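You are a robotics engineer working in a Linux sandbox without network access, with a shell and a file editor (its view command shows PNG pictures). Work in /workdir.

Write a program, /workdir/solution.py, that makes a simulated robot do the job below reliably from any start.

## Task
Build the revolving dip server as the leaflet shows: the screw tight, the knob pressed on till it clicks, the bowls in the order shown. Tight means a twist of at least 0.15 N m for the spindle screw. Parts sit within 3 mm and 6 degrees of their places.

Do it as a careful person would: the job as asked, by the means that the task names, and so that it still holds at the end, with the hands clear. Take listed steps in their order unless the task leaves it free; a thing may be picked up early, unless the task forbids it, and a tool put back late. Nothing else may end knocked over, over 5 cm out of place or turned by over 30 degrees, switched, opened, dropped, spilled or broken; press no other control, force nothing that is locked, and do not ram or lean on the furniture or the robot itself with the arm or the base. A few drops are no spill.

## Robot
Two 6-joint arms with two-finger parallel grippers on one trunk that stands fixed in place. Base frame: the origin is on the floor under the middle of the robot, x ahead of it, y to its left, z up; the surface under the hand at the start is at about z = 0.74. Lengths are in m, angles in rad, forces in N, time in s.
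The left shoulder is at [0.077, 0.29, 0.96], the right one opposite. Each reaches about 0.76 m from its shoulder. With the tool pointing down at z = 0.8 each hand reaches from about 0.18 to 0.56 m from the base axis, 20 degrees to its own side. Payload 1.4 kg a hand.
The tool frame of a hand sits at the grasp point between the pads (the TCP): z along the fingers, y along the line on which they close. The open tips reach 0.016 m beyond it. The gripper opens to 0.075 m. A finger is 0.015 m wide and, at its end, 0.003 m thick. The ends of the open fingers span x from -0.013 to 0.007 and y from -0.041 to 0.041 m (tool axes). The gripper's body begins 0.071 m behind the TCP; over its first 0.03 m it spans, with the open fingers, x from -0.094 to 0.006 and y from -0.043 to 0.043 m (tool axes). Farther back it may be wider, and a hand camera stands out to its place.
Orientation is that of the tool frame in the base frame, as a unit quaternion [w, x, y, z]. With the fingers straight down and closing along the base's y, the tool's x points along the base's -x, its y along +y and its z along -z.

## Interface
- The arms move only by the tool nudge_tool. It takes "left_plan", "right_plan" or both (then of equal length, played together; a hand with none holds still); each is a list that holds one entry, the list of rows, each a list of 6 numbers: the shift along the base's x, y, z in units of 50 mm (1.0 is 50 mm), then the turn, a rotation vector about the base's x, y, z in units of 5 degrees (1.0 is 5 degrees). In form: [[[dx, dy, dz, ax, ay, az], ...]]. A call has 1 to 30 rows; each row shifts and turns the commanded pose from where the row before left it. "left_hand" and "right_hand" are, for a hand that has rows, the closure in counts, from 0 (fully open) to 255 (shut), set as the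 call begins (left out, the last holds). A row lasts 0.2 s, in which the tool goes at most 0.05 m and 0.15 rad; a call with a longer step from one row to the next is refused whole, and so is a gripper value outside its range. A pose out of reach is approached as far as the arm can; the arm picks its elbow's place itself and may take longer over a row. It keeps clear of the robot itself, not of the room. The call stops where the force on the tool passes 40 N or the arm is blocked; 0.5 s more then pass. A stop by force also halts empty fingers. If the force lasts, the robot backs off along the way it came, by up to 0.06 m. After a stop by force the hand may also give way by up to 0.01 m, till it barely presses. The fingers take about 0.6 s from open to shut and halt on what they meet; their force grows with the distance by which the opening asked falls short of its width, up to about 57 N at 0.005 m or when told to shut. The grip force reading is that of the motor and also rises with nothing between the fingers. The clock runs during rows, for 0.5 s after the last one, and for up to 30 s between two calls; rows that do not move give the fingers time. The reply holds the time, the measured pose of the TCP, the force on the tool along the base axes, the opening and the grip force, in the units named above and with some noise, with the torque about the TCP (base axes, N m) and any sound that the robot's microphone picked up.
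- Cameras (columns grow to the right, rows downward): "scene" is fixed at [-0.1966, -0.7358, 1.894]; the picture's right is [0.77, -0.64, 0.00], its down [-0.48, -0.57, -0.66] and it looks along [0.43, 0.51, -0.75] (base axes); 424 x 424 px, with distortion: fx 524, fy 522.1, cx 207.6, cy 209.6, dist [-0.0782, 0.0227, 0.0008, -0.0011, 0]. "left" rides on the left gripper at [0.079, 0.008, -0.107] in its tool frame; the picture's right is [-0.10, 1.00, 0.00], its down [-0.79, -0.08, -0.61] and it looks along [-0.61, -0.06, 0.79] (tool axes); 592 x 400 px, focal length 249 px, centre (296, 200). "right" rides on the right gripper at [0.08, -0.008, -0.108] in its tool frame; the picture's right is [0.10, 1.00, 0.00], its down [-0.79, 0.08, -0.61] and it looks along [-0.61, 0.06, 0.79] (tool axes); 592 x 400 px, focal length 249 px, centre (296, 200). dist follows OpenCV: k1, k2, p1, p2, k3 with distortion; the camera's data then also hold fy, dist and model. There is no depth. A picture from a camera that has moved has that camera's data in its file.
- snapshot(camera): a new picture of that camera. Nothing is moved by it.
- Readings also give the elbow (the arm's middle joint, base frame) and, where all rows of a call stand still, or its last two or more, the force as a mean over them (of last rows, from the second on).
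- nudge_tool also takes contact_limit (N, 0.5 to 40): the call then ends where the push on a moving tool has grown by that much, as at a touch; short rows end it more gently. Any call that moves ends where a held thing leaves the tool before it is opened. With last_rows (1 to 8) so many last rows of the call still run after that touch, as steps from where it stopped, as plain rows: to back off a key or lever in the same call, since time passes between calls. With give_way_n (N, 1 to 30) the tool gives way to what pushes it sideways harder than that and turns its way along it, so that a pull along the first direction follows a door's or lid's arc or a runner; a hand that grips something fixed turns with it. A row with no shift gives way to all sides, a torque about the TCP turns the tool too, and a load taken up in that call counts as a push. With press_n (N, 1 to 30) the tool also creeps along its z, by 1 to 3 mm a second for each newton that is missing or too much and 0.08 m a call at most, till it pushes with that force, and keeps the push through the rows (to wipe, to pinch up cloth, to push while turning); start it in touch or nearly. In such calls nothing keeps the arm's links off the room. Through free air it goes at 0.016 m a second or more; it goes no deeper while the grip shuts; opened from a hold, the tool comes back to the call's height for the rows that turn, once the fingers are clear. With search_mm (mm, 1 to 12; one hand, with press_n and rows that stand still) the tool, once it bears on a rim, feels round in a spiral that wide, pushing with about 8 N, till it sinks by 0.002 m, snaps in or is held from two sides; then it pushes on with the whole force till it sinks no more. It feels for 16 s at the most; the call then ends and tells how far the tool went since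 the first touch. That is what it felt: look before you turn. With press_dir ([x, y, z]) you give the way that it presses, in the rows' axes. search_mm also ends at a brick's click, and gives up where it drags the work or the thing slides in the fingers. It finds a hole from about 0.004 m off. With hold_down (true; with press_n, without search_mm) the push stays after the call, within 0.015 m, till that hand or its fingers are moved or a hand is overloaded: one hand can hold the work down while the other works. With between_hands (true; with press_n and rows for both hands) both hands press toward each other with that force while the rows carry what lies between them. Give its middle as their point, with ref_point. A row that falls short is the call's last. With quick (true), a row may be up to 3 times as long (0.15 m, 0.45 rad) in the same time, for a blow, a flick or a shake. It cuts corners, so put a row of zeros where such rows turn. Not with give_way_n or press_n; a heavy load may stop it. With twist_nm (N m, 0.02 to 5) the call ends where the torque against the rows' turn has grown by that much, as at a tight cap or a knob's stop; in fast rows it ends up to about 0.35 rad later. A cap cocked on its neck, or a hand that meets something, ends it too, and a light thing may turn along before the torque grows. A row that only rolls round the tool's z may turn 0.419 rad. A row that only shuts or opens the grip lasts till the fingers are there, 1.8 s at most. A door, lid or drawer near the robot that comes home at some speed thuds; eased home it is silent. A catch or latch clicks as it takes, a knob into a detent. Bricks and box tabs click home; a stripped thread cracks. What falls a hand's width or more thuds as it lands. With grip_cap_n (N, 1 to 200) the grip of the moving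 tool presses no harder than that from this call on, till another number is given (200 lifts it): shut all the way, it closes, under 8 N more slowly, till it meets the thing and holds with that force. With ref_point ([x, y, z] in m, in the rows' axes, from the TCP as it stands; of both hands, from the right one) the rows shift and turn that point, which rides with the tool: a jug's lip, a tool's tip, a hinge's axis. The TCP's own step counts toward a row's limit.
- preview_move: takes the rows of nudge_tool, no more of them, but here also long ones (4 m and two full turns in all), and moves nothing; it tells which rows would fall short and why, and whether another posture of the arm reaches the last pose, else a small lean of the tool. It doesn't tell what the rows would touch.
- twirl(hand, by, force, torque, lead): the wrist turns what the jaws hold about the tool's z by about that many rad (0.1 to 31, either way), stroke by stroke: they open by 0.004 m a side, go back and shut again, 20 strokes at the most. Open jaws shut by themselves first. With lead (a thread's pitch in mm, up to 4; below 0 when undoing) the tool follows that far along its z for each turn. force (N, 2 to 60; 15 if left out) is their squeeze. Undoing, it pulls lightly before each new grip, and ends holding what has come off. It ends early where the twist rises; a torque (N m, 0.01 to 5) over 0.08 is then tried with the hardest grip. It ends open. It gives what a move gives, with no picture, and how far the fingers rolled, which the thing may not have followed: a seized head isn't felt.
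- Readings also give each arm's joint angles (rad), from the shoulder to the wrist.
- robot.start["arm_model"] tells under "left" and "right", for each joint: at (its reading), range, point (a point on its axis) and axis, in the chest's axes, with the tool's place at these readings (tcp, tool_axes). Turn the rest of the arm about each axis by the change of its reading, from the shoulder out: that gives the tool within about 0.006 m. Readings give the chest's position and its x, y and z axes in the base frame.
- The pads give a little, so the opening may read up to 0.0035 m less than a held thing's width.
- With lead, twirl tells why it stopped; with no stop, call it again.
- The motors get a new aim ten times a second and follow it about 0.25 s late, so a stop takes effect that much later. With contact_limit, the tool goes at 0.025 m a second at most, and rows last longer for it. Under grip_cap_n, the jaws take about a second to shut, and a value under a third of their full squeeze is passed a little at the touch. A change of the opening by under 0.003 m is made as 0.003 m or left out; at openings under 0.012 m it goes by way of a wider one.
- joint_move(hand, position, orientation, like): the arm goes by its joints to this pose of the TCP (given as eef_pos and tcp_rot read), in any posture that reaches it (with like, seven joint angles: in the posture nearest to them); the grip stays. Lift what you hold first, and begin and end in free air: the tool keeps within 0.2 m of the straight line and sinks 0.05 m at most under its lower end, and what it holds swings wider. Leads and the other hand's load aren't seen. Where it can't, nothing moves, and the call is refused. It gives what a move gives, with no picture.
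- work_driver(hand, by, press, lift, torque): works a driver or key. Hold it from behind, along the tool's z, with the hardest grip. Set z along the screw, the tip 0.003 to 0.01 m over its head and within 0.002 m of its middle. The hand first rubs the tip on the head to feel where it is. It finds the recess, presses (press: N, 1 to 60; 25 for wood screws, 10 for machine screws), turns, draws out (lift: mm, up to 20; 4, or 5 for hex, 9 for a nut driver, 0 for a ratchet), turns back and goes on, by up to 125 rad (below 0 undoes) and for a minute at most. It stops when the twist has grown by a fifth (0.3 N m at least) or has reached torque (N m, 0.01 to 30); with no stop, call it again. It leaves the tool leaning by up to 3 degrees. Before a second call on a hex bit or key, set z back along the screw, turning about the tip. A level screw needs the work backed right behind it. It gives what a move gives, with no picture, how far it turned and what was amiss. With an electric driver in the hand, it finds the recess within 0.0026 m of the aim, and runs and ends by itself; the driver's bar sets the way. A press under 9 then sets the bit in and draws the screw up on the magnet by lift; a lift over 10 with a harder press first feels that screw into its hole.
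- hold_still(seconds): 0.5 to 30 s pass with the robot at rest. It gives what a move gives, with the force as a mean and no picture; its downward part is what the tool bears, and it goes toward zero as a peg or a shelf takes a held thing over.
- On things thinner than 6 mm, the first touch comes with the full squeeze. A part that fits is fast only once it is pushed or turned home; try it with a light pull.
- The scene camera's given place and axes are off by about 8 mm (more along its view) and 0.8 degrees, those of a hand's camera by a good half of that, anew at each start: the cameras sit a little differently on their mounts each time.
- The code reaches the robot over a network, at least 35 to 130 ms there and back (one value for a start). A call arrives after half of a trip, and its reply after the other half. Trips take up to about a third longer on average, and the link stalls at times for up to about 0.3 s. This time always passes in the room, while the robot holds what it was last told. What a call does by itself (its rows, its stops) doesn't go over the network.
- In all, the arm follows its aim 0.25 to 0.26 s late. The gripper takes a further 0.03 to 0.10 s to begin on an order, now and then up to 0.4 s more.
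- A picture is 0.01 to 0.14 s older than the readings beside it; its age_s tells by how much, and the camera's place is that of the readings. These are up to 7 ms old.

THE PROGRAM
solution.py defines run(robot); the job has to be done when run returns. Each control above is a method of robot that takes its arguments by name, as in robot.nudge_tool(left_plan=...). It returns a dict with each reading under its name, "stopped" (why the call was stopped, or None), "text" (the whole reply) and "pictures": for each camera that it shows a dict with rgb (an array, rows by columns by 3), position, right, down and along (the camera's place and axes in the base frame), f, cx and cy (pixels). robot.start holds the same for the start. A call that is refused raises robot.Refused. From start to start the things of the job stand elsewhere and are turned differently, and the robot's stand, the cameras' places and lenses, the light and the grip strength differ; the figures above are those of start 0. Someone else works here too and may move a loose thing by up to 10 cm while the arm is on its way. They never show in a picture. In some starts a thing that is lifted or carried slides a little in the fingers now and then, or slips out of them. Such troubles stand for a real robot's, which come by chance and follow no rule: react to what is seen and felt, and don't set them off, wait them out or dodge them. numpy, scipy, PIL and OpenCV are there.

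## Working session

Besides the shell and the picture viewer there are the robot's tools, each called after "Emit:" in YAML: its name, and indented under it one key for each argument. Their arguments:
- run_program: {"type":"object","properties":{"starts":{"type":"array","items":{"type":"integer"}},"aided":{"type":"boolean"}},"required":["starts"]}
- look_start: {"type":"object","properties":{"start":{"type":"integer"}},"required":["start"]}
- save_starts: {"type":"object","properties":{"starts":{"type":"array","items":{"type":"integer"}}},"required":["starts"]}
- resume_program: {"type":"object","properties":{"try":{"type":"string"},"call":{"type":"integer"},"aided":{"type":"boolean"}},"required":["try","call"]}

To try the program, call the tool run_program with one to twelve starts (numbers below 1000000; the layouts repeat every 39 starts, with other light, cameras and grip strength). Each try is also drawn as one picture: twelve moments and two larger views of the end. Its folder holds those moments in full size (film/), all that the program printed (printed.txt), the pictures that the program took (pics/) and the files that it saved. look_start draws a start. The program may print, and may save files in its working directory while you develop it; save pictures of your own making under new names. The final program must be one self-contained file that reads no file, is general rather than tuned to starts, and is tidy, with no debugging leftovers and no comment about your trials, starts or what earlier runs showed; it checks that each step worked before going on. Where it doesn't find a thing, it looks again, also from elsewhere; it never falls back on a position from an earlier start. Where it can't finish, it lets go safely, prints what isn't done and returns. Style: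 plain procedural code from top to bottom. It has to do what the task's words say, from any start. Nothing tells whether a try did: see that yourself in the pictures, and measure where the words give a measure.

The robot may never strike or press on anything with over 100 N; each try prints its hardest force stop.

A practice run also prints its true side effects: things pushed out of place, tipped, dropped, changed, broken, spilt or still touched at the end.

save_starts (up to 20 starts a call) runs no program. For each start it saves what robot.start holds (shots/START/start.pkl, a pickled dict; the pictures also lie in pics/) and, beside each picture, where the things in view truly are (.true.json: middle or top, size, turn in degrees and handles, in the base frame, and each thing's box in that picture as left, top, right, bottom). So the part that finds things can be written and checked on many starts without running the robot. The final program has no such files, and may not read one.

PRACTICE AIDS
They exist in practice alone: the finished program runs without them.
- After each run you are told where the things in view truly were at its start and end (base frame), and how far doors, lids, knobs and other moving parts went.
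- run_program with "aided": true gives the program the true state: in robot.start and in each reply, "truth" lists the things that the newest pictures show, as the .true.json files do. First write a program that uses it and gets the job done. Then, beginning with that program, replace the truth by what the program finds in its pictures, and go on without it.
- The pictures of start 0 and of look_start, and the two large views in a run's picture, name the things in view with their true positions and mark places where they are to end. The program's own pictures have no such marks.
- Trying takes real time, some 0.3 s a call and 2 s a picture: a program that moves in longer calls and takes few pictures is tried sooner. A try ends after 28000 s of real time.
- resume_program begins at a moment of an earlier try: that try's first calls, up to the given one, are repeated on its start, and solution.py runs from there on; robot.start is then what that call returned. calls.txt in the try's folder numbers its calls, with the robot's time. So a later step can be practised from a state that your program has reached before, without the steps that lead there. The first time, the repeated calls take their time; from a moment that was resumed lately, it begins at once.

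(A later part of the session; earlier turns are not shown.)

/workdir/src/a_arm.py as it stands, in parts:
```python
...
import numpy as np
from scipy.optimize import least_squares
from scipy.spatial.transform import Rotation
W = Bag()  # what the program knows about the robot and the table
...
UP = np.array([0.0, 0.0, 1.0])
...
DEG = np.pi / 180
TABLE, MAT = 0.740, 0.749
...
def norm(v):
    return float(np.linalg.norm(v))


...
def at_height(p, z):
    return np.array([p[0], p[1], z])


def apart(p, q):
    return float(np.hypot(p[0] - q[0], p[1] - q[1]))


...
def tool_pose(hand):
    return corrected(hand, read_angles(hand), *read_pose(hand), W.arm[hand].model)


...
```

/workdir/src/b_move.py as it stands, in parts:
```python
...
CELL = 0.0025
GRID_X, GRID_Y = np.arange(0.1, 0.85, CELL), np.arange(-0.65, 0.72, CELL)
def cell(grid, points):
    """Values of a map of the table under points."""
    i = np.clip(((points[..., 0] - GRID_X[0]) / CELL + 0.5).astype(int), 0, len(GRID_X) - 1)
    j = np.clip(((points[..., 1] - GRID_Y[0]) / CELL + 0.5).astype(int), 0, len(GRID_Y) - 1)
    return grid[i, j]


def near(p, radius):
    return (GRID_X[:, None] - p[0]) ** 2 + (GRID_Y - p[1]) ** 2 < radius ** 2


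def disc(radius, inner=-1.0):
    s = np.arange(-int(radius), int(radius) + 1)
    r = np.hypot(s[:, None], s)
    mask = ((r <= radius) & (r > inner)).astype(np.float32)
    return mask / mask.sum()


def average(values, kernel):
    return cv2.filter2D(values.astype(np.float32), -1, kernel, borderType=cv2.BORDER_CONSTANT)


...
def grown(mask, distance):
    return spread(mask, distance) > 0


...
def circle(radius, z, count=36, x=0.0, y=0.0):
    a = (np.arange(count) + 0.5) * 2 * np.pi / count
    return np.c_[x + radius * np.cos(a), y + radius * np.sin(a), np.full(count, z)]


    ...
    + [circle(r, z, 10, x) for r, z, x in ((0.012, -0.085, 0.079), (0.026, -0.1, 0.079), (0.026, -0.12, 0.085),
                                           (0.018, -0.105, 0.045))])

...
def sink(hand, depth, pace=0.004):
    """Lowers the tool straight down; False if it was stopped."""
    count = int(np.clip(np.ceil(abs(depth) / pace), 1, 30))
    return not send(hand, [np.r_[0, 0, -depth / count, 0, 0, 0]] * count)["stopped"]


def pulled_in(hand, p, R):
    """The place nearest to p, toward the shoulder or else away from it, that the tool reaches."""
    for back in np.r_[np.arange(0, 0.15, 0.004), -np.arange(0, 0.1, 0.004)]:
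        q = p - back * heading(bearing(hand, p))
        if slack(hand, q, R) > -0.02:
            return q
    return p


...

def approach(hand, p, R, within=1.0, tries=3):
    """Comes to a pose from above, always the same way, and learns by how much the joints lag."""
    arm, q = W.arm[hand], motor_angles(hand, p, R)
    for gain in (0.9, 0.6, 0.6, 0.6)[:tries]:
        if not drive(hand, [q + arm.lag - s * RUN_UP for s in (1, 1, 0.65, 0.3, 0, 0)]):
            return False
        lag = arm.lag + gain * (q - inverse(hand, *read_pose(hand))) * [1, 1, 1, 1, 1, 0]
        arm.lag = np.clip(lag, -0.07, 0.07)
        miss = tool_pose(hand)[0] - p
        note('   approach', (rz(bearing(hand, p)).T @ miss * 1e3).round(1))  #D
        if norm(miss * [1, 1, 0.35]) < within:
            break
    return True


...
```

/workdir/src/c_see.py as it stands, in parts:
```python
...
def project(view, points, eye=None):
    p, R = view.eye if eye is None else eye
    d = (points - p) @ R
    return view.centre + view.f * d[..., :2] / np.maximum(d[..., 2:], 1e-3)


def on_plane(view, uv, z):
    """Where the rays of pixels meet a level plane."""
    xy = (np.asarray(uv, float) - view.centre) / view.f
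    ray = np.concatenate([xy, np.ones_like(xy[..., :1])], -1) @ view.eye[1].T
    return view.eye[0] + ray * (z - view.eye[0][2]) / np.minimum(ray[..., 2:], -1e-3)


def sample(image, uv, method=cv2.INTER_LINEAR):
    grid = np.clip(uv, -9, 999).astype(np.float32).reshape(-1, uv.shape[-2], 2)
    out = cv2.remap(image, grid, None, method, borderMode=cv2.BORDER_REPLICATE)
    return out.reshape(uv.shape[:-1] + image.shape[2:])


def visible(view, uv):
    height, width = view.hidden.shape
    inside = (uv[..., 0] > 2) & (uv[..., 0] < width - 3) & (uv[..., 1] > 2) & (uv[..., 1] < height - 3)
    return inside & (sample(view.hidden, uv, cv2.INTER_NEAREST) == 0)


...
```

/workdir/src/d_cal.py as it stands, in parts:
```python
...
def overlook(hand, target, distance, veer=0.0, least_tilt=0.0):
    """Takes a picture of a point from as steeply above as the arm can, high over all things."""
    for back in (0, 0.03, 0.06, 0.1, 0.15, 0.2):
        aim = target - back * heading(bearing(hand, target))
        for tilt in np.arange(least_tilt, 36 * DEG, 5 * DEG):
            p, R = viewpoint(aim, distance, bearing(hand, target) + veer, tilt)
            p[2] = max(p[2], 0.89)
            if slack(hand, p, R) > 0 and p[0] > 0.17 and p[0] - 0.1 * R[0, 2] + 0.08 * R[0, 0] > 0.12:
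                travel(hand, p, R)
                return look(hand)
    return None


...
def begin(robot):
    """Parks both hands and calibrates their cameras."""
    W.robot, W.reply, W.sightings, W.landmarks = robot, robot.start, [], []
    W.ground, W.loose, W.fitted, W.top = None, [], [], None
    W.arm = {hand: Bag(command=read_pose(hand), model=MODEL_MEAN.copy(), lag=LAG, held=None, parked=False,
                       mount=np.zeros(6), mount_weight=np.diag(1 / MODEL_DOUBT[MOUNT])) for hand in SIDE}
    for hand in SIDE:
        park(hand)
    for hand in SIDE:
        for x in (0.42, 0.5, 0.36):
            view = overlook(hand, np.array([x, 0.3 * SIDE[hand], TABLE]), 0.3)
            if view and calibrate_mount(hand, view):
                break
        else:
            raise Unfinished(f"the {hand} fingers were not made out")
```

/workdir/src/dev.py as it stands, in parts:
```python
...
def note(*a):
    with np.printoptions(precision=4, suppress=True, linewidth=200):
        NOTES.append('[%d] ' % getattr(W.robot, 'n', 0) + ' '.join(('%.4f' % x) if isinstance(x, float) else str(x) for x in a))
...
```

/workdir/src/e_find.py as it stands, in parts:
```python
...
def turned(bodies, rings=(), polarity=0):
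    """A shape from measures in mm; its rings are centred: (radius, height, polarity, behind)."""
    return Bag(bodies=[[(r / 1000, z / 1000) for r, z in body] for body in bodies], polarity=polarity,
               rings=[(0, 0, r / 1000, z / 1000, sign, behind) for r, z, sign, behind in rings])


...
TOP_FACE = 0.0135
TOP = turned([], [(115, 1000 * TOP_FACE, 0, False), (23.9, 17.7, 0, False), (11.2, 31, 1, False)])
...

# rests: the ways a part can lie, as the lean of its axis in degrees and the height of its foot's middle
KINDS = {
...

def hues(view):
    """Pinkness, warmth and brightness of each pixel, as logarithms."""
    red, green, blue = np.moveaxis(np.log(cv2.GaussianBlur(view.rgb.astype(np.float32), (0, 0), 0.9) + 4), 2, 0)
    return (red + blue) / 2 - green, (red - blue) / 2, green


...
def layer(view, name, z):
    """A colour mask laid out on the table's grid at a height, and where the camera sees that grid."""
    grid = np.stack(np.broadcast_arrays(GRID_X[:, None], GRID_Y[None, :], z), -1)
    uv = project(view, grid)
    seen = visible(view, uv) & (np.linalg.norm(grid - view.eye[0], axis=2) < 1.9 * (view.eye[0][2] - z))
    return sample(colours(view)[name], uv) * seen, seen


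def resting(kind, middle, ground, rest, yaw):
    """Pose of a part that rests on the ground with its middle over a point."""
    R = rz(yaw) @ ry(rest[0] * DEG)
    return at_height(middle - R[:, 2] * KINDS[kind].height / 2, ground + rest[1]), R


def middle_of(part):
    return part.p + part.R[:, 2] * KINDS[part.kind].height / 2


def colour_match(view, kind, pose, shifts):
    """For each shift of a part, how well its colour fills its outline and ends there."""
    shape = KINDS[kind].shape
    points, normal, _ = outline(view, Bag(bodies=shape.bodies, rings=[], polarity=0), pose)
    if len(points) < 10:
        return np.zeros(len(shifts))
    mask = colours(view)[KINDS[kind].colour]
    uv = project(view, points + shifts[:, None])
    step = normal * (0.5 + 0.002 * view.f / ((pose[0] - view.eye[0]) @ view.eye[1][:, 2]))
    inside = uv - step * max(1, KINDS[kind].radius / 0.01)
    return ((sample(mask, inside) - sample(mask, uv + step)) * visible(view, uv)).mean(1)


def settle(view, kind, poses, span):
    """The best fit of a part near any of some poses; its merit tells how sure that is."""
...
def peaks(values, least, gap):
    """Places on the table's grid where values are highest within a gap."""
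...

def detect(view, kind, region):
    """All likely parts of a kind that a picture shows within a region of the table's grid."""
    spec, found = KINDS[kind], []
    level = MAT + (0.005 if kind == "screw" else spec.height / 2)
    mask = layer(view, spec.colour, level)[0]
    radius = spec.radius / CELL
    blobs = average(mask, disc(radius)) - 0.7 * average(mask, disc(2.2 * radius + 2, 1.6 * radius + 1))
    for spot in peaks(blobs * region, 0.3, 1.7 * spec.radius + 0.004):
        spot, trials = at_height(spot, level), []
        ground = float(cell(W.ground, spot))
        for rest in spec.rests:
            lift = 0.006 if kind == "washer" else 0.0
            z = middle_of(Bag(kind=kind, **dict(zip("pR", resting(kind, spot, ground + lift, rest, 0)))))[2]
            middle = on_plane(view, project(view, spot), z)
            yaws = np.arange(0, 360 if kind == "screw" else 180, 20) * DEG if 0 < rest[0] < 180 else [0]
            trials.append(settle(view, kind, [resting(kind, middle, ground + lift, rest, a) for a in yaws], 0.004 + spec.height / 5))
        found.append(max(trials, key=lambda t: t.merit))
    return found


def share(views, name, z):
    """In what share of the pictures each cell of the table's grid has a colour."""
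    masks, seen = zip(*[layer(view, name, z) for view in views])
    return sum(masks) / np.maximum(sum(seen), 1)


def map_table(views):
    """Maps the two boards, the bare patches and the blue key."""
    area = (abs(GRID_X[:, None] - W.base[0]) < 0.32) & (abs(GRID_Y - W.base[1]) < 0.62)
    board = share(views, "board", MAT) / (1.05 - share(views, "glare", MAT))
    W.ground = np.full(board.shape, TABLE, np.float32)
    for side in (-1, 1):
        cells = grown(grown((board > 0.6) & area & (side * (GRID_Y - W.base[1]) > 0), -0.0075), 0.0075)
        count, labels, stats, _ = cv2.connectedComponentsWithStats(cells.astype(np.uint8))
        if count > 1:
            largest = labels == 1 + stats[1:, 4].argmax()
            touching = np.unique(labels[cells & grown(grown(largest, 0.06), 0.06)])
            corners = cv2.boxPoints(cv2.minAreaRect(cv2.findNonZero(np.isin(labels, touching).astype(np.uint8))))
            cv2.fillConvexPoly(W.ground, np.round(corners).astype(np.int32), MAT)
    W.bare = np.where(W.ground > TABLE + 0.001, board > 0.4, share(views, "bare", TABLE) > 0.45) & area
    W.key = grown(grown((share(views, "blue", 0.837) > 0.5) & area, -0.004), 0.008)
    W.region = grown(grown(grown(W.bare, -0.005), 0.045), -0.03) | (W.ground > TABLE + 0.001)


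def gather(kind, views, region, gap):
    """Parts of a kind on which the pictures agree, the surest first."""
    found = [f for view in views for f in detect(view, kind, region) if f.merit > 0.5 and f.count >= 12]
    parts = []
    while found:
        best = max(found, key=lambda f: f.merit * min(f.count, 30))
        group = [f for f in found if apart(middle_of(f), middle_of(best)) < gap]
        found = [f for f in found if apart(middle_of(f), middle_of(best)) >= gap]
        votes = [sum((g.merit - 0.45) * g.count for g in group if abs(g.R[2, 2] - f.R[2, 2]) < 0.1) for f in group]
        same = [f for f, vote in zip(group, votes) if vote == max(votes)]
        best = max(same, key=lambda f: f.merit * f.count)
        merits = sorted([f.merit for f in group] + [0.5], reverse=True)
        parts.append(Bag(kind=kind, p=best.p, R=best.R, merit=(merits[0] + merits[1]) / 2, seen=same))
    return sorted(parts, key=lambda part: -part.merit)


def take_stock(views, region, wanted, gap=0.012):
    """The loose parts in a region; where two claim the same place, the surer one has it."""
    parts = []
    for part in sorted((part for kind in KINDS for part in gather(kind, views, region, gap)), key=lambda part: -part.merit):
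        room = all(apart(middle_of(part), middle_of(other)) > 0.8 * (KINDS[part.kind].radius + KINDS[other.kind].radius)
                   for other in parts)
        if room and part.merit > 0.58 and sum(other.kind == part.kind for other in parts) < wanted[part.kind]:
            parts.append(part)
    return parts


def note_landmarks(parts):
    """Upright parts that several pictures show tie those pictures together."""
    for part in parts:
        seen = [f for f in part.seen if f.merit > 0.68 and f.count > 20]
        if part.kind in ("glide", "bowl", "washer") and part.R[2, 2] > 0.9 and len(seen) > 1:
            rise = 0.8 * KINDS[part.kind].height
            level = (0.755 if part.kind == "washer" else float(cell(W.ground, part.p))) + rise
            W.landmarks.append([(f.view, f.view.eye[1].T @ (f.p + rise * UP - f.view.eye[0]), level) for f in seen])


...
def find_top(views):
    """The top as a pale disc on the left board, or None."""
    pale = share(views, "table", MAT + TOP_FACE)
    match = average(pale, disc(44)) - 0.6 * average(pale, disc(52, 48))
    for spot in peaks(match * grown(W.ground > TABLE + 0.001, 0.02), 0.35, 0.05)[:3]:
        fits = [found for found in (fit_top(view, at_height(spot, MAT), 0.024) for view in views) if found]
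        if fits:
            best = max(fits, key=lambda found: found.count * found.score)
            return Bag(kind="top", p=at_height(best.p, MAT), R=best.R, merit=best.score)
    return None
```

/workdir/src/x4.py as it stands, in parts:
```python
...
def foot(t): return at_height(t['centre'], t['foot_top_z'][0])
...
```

View /workdir/v/a.png

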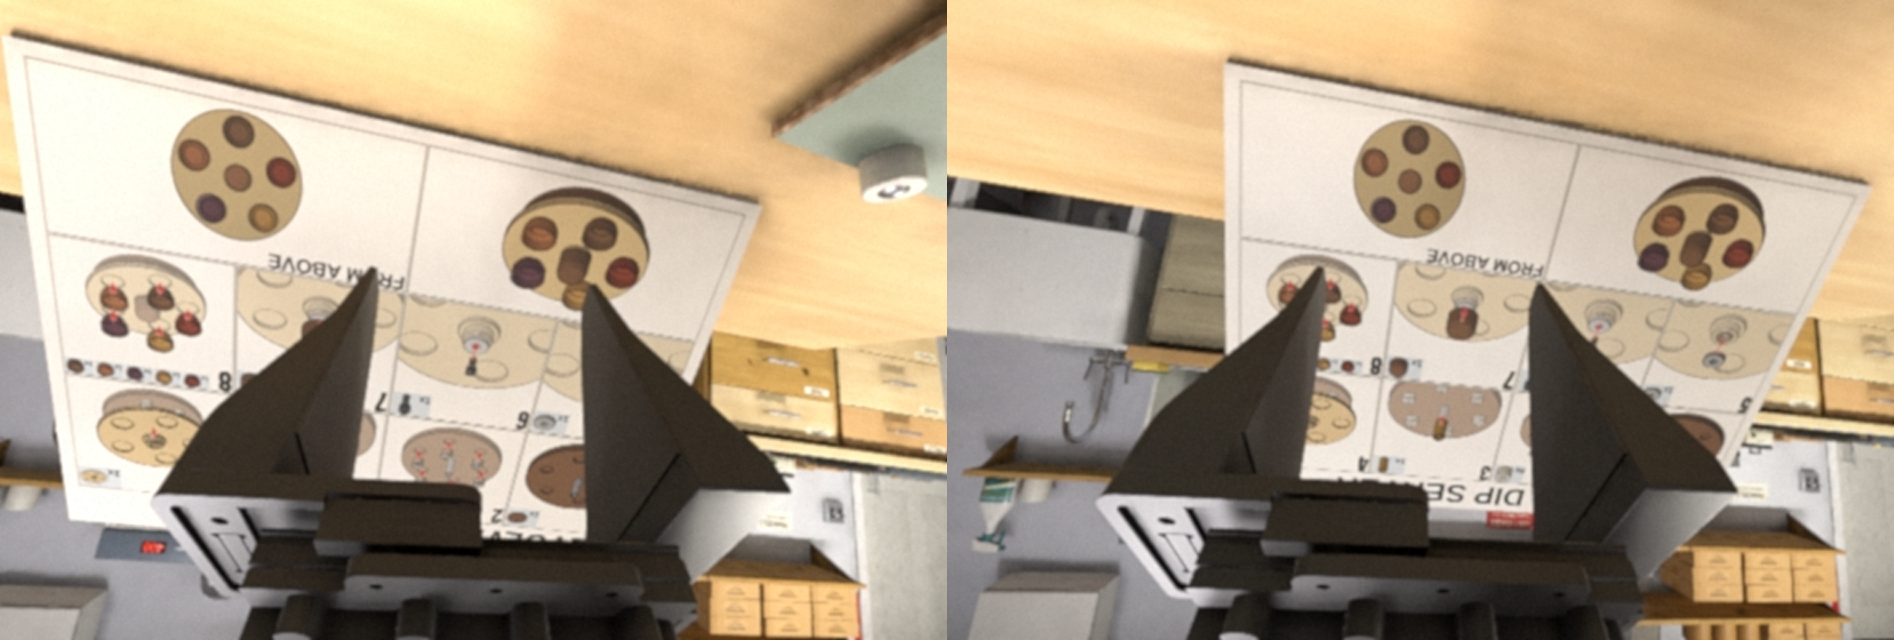

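```bash
cd /workdir && python3 - <<'E'
import re
s=open('src/e_find.py').read()
a=s.index('# rests: the ways'); b=s.index('def hues(view)')
s=s[:a]+'''# tiers: radius and height of the cylinders that hold a part.
# rests: the ways it can lie, as the lean of its axis in degrees and the height of its foot's middle.
# width, grip, force: the jaws' gap on it, where on its axis they take it (upright, lying), and how hard.
# seat, entry: height of its foot over the base's when it is fitted, and how far it goes in.
# topple: the slant in degrees from which it falls back on its foot.
KINDS = {
    "glide": Bag(count=6, colour="white", tiers=[(0.0109, 0.021)], rests=[(0, 0), (90, 0.0109)],
                 width=0.0218, grip=(0.0145, 0.0083), force=25, seat=0.0135, entry=0.0075, topple=30,
                 shape=turned([[(10.9, 0), (10.9, 16.6)]], [(5.4, 17.05, 1, False)])),
    "bush": Bag(count=1, colour="brass", tiers=[(0.0108, 0.046)], rests=[(0, 0), (90, 0.0108)],
                width=0.0216, grip=(0.0335, 0.036), force=30, seat=0.021, entry=0.043, topple=10,
                shape=turned([[(10.8, 0), (10.8, 45.8)]], [(7.05, 45.8, 1, False), (7.05, 0, 1, False)])),
    "top": Bag(count=1, tiers=[(0.115, TOP_FACE), (0.024, 0.018), (0.018, 0.0325)],
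               width=0.036, grip=(0.027,), force=200, seat=0.035, entry=0.0325, topple=0, shape=TOP),
    "washer": Bag(count=1, colour="white", tiers=[(0.0148, 0.009)], rests=[(0, 0.006), (0, 0)],
                  width=0.0292, grip=(0.009,), force=25, seat=0.065, entry=0.0025, topple=0,
                  shape=turned([[(14.6, 8.9), (14.6, 9)]], [(4, 9, 1, False)])),
    "screw": Bag(count=1, colour="steel", tiers=[(0.0064, 0.026)], rests=[(0, 0), (79, 0.0029)],
                 width=0.0124, grip=(0.025, 0.022), force=25, seat=0.063, entry=0.011, topple=-1,
                 shape=turned([[(6.2, 18.2), (6.2, 26)], [(1.5, 0), (3.45, 1.5), (3.45, 18.2)]], polarity=1)),
    "knob": Bag(count=1, colour="brown", tiers=[(0.024, 0.0425)], rests=[(0, 0)],
                width=0.0476, grip=(0.0235,), force=200, seat=0.054, entry=0.028, topple=0,
                shape=turned([[(23.8, 0), (23.8, 31), (20.5, 36), (14, 40), (4, 42.5)]], polarity=1)),
    "bowl": Bag(count=5, colour="wood", tiers=[(0.027, 0.030)], rests=[(0, 0)],
                width=0.053, grip=(0.0215,), force=20, seat=0.0445, entry=0.004, topple=0,
                shape=turned([[(19.4, 0), (23.4, 8), (26.3, 19), (26.6, 30)]], [(23.5, 30, 1, False)])),
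}
for spec in KINDS.values():
    spec.radius, spec.height = spec.tiers[0][0], spec.tiers[-1][1]
    spec.hull = np.vstack([circle(r, z, 24) for r, height in spec.tiers for z in (0, height)])

# the bowls' woods in the leaflet's order, clockwise from above, with their pinkness and warmth
WOODS = {"padauk": (0.27, 0.41), "oak": (-0.025, 0.375), "purpleheart": (0.28, 0.13),
         "cherry": (0.10, 0.36), "walnut": (0.10, 0.25)}


'''+s[b:]
a=s.index('def detect(view'); b=s.index('def share(views')
s=s[:a]+'''def identify(view, kind, spot, span):
    """The part of a kind that a picture shows near a point, in the rest that fits best."""
    spec, trials, heights = KINDS[kind], [], support()
    for rest in spec.rests:
        ground = float(cell(heights, spot + circle(0 if rest[0] else 0.7 * spec.radius, 0, 8)).max())
        middle = on_plane(view, project(view, spot), ground + rest[1] + np.cos(rest[0] * DEG) * spec.height / 2)
        yaws = np.arange(0, 360 if kind == "screw" else 180, 20) * DEG if rest[0] else [0]
        trials.append(settle(view, kind, [resting(kind, middle, ground, rest, a) for a in yaws], span))
    return max(trials, key=lambda found: found.merit)


def detect(view, kind, region):
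    """All likely parts of a kind that a picture shows within a region of the table's grid."""
    spec = KINDS[kind]
    level = np.maximum(support(), MAT) + (0.005 if kind == "screw" else spec.height / 2)
    mask, radius = layer(view, spec.colour, level)[0], spec.radius / CELL
    blobs = average(mask, disc(radius)) - 0.7 * average(mask, disc(2.2 * radius + 2, 1.6 * radius + 1))
    return [identify(view, kind, at_height(spot, cell(level, spot)), 0.004 + spec.height / 5)
            for spot in peaks(blobs * region, 0.3, 1.7 * spec.radius + 0.004)]


'''+s[b:]
s=s.replace('''    area = (abs(GRID_X[:, None] - W.base[0]) < 0.32) & (abs(GRID_Y - W.base[1]) < 0.62)''','''    area = (abs(GRID_X[:, None] - W.middle[0]) < 0.32) & (abs(GRID_Y - W.middle[1]) < 0.62)''')
s=s.replace("(side * (GRID_Y - W.base[1]) > 0)","(side * (GRID_Y - W.middle[1]) > 0)")
s=s.replace('''    W.region = grown(grown(grown(W.bare, -0.005), 0.045), -0.03) | (W.ground > TABLE + 0.001)''','''    W.region = grown(grown(grown(W.bare, -0.005), 0.045), -0.03) | (W.ground > TABLE + 0.001)''')
a=s.index('def take_stock('); b=s.index('def note_landmarks')
s=s[:a]+'''def take_stock(views, gap, sought=None):
    """The loose parts; where two claim the same place, the surer one has it. The sought kind may lie on the server."""
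    wanted = {kind: spec.count - sum(seat.kind == kind for seat in W.fitted) for kind, spec in KINDS.items()}
    server = near(W.base, 0.115 if is_fitted("top") else 0.1)
    face = server.copy()
    for part in fitted_parts():
        if part.kind != "top" and not (part.kind == "glide" and is_fitted("top")):
            face &= ~near(part.p, KINDS[part.kind].radius + 0.006)
    found = [part for kind in KINDS if wanted[kind] and kind != "top"
             for part in gather(kind, views, np.where(server, face & (kind == sought), W.region), gap)]
    parts = []
    for part in sorted(found, key=lambda part: -part.merit):
        room = all(apart(middle_of(part), middle_of(other)) > 0.8 * (KINDS[part.kind].radius + KINDS[other.kind].radius)
                   for other in parts)
        if room and part.merit > 0.58 and sum(other.kind == part.kind for other in parts) < wanted[part.kind]:
            parts.append(part)
    return parts + (find_top(views) if wanted["top"] else [])


def name_woods(bowls):
    """Gives each loose bowl the wood, of those not yet fitted, that its colour suits."""
    names, tones = [name for name in WOODS if not any(seat.wood == name for seat in W.fitted)], []
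    for bowl in bowls:
        pixels = []
        for found in bowl.seen:
            uv = project(found.view, found.p + np.vstack([circle(r, 0.03) for r in (0.008, 0.015, 0.022)]))
            values = sample(np.dstack(hues(found.view)), uv)[visible(found.view, uv)]
            pixels += [v[:2] - W.arm[found.view.hand].tint for v in values if v[2] >= np.median(values[:, 2])]
        tones.append(np.median(pixels, 0))
    misfit = np.array([[norm(tone - WOODS[name]) ** 2 for name in names] for tone in tones]).reshape(-1, len(names) or 1)
    for i, j in zip(*linear_sum_assignment(misfit)):
        bowls[i].wood = names[j]
        note('wood', names[j], tones[i], bowls[i].p)  #D


'''+s[b:]
s=s.replace('''parts.append(Bag(kind=kind, p=best.p, R=best.R, merit=(merits[0] + merits[1]) / 2, seen=same))''','''parts.append(Bag(kind=kind, wood=None, p=best.p, R=best.R, merit=(merits[0] + merits[1]) / 2, seen=same))''')
s=s.replace('''    """The top as a pale disc on the left board, or None."""''','''    """The top, as a list of one part or none: a pale disc on a board."""''')
s=s.replace('''            return Bag(kind="top", p=at_height(best.p, MAT), R=best.R, merit=best.score)
    return None''','''            return [Bag(kind="top", wood=None, p=at_height(best.p, MAT), R=best.R)]
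    return []''')
s=s.replace('''        seen = [f for f in part.seen if f.merit > 0.68 and f.count > 20]
        if part.kind in ("glide", "bowl", "washer") and part.R[2, 2] > 0.9 and len(seen) > 1:
            rise = 0.8 * KINDS[part.kind].height
            level = (0.755 if part.kind == "washer" else float(cell(W.ground, part.p))) + rise
            W.landmarks.append([(f.view, f.view.eye[1].T @ (f.p + rise * UP - f.view.eye[0]), level) for f in seen])''','''        if part.kind in ("glide", "bowl") and not lies(part):
            seen, height = [f for f in part.seen if f.merit > 0.68 and f.count > 20], 0.8 * KINDS[part.kind].height
            rays = [(f.view, f.view.eye[1].T @ (f.p + height * UP - f.view.eye[0]), part.p[2] + height) for f in seen]
            W.landmarks += [rays] * (len(rays) > 1)''')
s=s.replace('''def colour_match(view''','''def lies(part):
    return part.R[2, 2] < 0.7


def colour_match(view''')
open('src/e_find.py','w').write(s)
s=open('src/a_arm.py').read()
s=s.replace("from scipy.optimize import least_squares","from scipy.optimize import least_squares, linear_sum_assignment")
open('src/a_arm.py','w').write(s)
s=open('src/d_cal.py').read()
s=s.replace("for back in (0, 0.03, 0.06, 0.1, 0.15, 0.2):","for back in (0, 0.03, -0.03, 0.06, -0.06, 0.1, 0.15, 0.2):")
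s=s.replace("W.ground, W.loose, W.fitted, W.top = None, [], [], None","W.ground, W.loose, W.fitted = None, [], []")
open('src/d_cal.py','w').write(s)
s=open('src/b_move.py').read()
s=s.replace("def approach(hand, p, R, within=1.0, tries=3):","def approach(hand, p, R, within):")
s=s.replace("for gain in (0.9, 0.6, 0.6, 0.6)[:tries]:","for gain in (0.9, 0.6, 0.6):")
s=s.replace("(0.018, -0.105, 0.045))])","(0.018, -0.105, 0.045), (0.045, -0.17, -0.044))])")
s=s.replace('''def pulled_in(hand''','''def lower(hand, depth):
    """Lowers the tool in short stages till it has gone a depth or is held up."""
    start, stages = tool_pose(hand)[0][2], int(max(1, np.ceil(depth / 0.012)))
    for k in range(1, stages + 1):
        if not sink(hand, depth / stages) or start - tool_pose(hand)[0][2] < k * depth / stages - 0.006:
            break


def pulled_in(hand''')
open('src/b_move.py','w').write(s)
E
grep -n "" runs/016_start22/notes.txt | head -30 | cut -c1-220
```

```text
1:[4] [160.0, -75.0]
2:[8] nudge_tool stopped in row 14 (left hand): the torque grew by the amount asked []
3:[10] 0.3000 turned -77.0423 6.8000 [-0.02, 0.08, -0.01] [112.0, -75.0]
4:[11] nudge_tool stopped in row 3 (left hand): the torque grew by the amount asked []
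5:[13] 0.3000 turned -7.5067 1.3000 [-0.01, 0.11, 0.04] [108.0, -75.0]
6:[17] [108.0, -75.0]
7:[18] ---- knob tilt 17.5000
8:[21] [-0.3067  0.5091  1.2405]
9:[24] [-0.208   0.1558 -0.1153]
10:[25] grasp error [-0.38    1.0435  0.2015]
11:[26] shut right [ 427.8 -183.6  782.1] F [0.7, -0.7, 2.7] w 0.0467 gf 56.7000
12:[27] lifted right [ 423.1 -186.2  808.6] F [-0.1, 0.6, -1.6] w 0.0467 gf 56.4000
13:[33] [0.9479 0.4342 0.6981] ('dome knob', [0.436, 0.041, 0.857], 0, [0.835, 0.879])
14:[36] [-0.2609  0.314   0.2622] ('dome knob', [0.438, 0.046, 0.849], 0, [0.828, 0.871])
15:[39] [-1.8714 -1.1226 -1.7804] ('dome knob', [0.437, 0.048, 0.851], 0, [0.83, 0.873])
16:[39] hover right [434.2  49.3 864.8] F [-0.6, -1.3, 0.8] w 0.0467 gf 57.5000
17:[40] entered right [433.1  48.1 847.9] F [-3.7, -3.3, 0.4] w 0.0467 gf 57.7000
18:[40] depth [ 1.1318 -0.833  10.8048]
19:[41] lowered right [433.1  47.1 828.7] F [0.0, -0.3, 2.0] w 0.0467 gf 57.0000
20:[43] ('dome knob', [0.437, 0.046, 0.816], 1, [0.794, 0.837]) aim [434.1933  47.2573 858.75  ]
21:[44] pressed 0 right [433.1  47.2 828.6] F [2.7, 0.9, 5.7] w 0.0467 gf 56.4000
22:[45] pressed 1 right [433.   47.5 828.3] F [1.4, 1.5, 9.5] w 0.0467 gf 56.7000
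23:[46] pressed 2 right [433.2  47.4 828.2] F [1.3, 2.9, 10.1] w 0.0467 gf 57.2000
24:[47] pressed 3 right [433.2  47.4 827.9] F [1.7, 0.6, 11.3] w 0.0467 gf 57.4000
25:[48] pressed 4 right [433.   47.4 827.7] F [1.3, 0.4, 13.4] w 0.0467 gf 57.1000
26:[49] pressed 5 right [433.   47.3 827.4] F [-0.1, 0.1, 14.1] w 0.0467 gf 56.8000
27:[50] pressed 6 right [433.   47.2 827.3] F [0.0, -0.6, 16.3] w 0.0467 gf 57.7000
28:[51] nudge_tool None ['heard: snap']
29:[51] pressed 7 right [432.7  47.  825.9] F [-0.9, -2.6, 17.2] w 0.0467 gf 57.7000
30:[52] pressed 8 right [432.6  47.2 825.6] F [-2.9, -3.8, 17.7] w 0.0467 gf 56.7000
```

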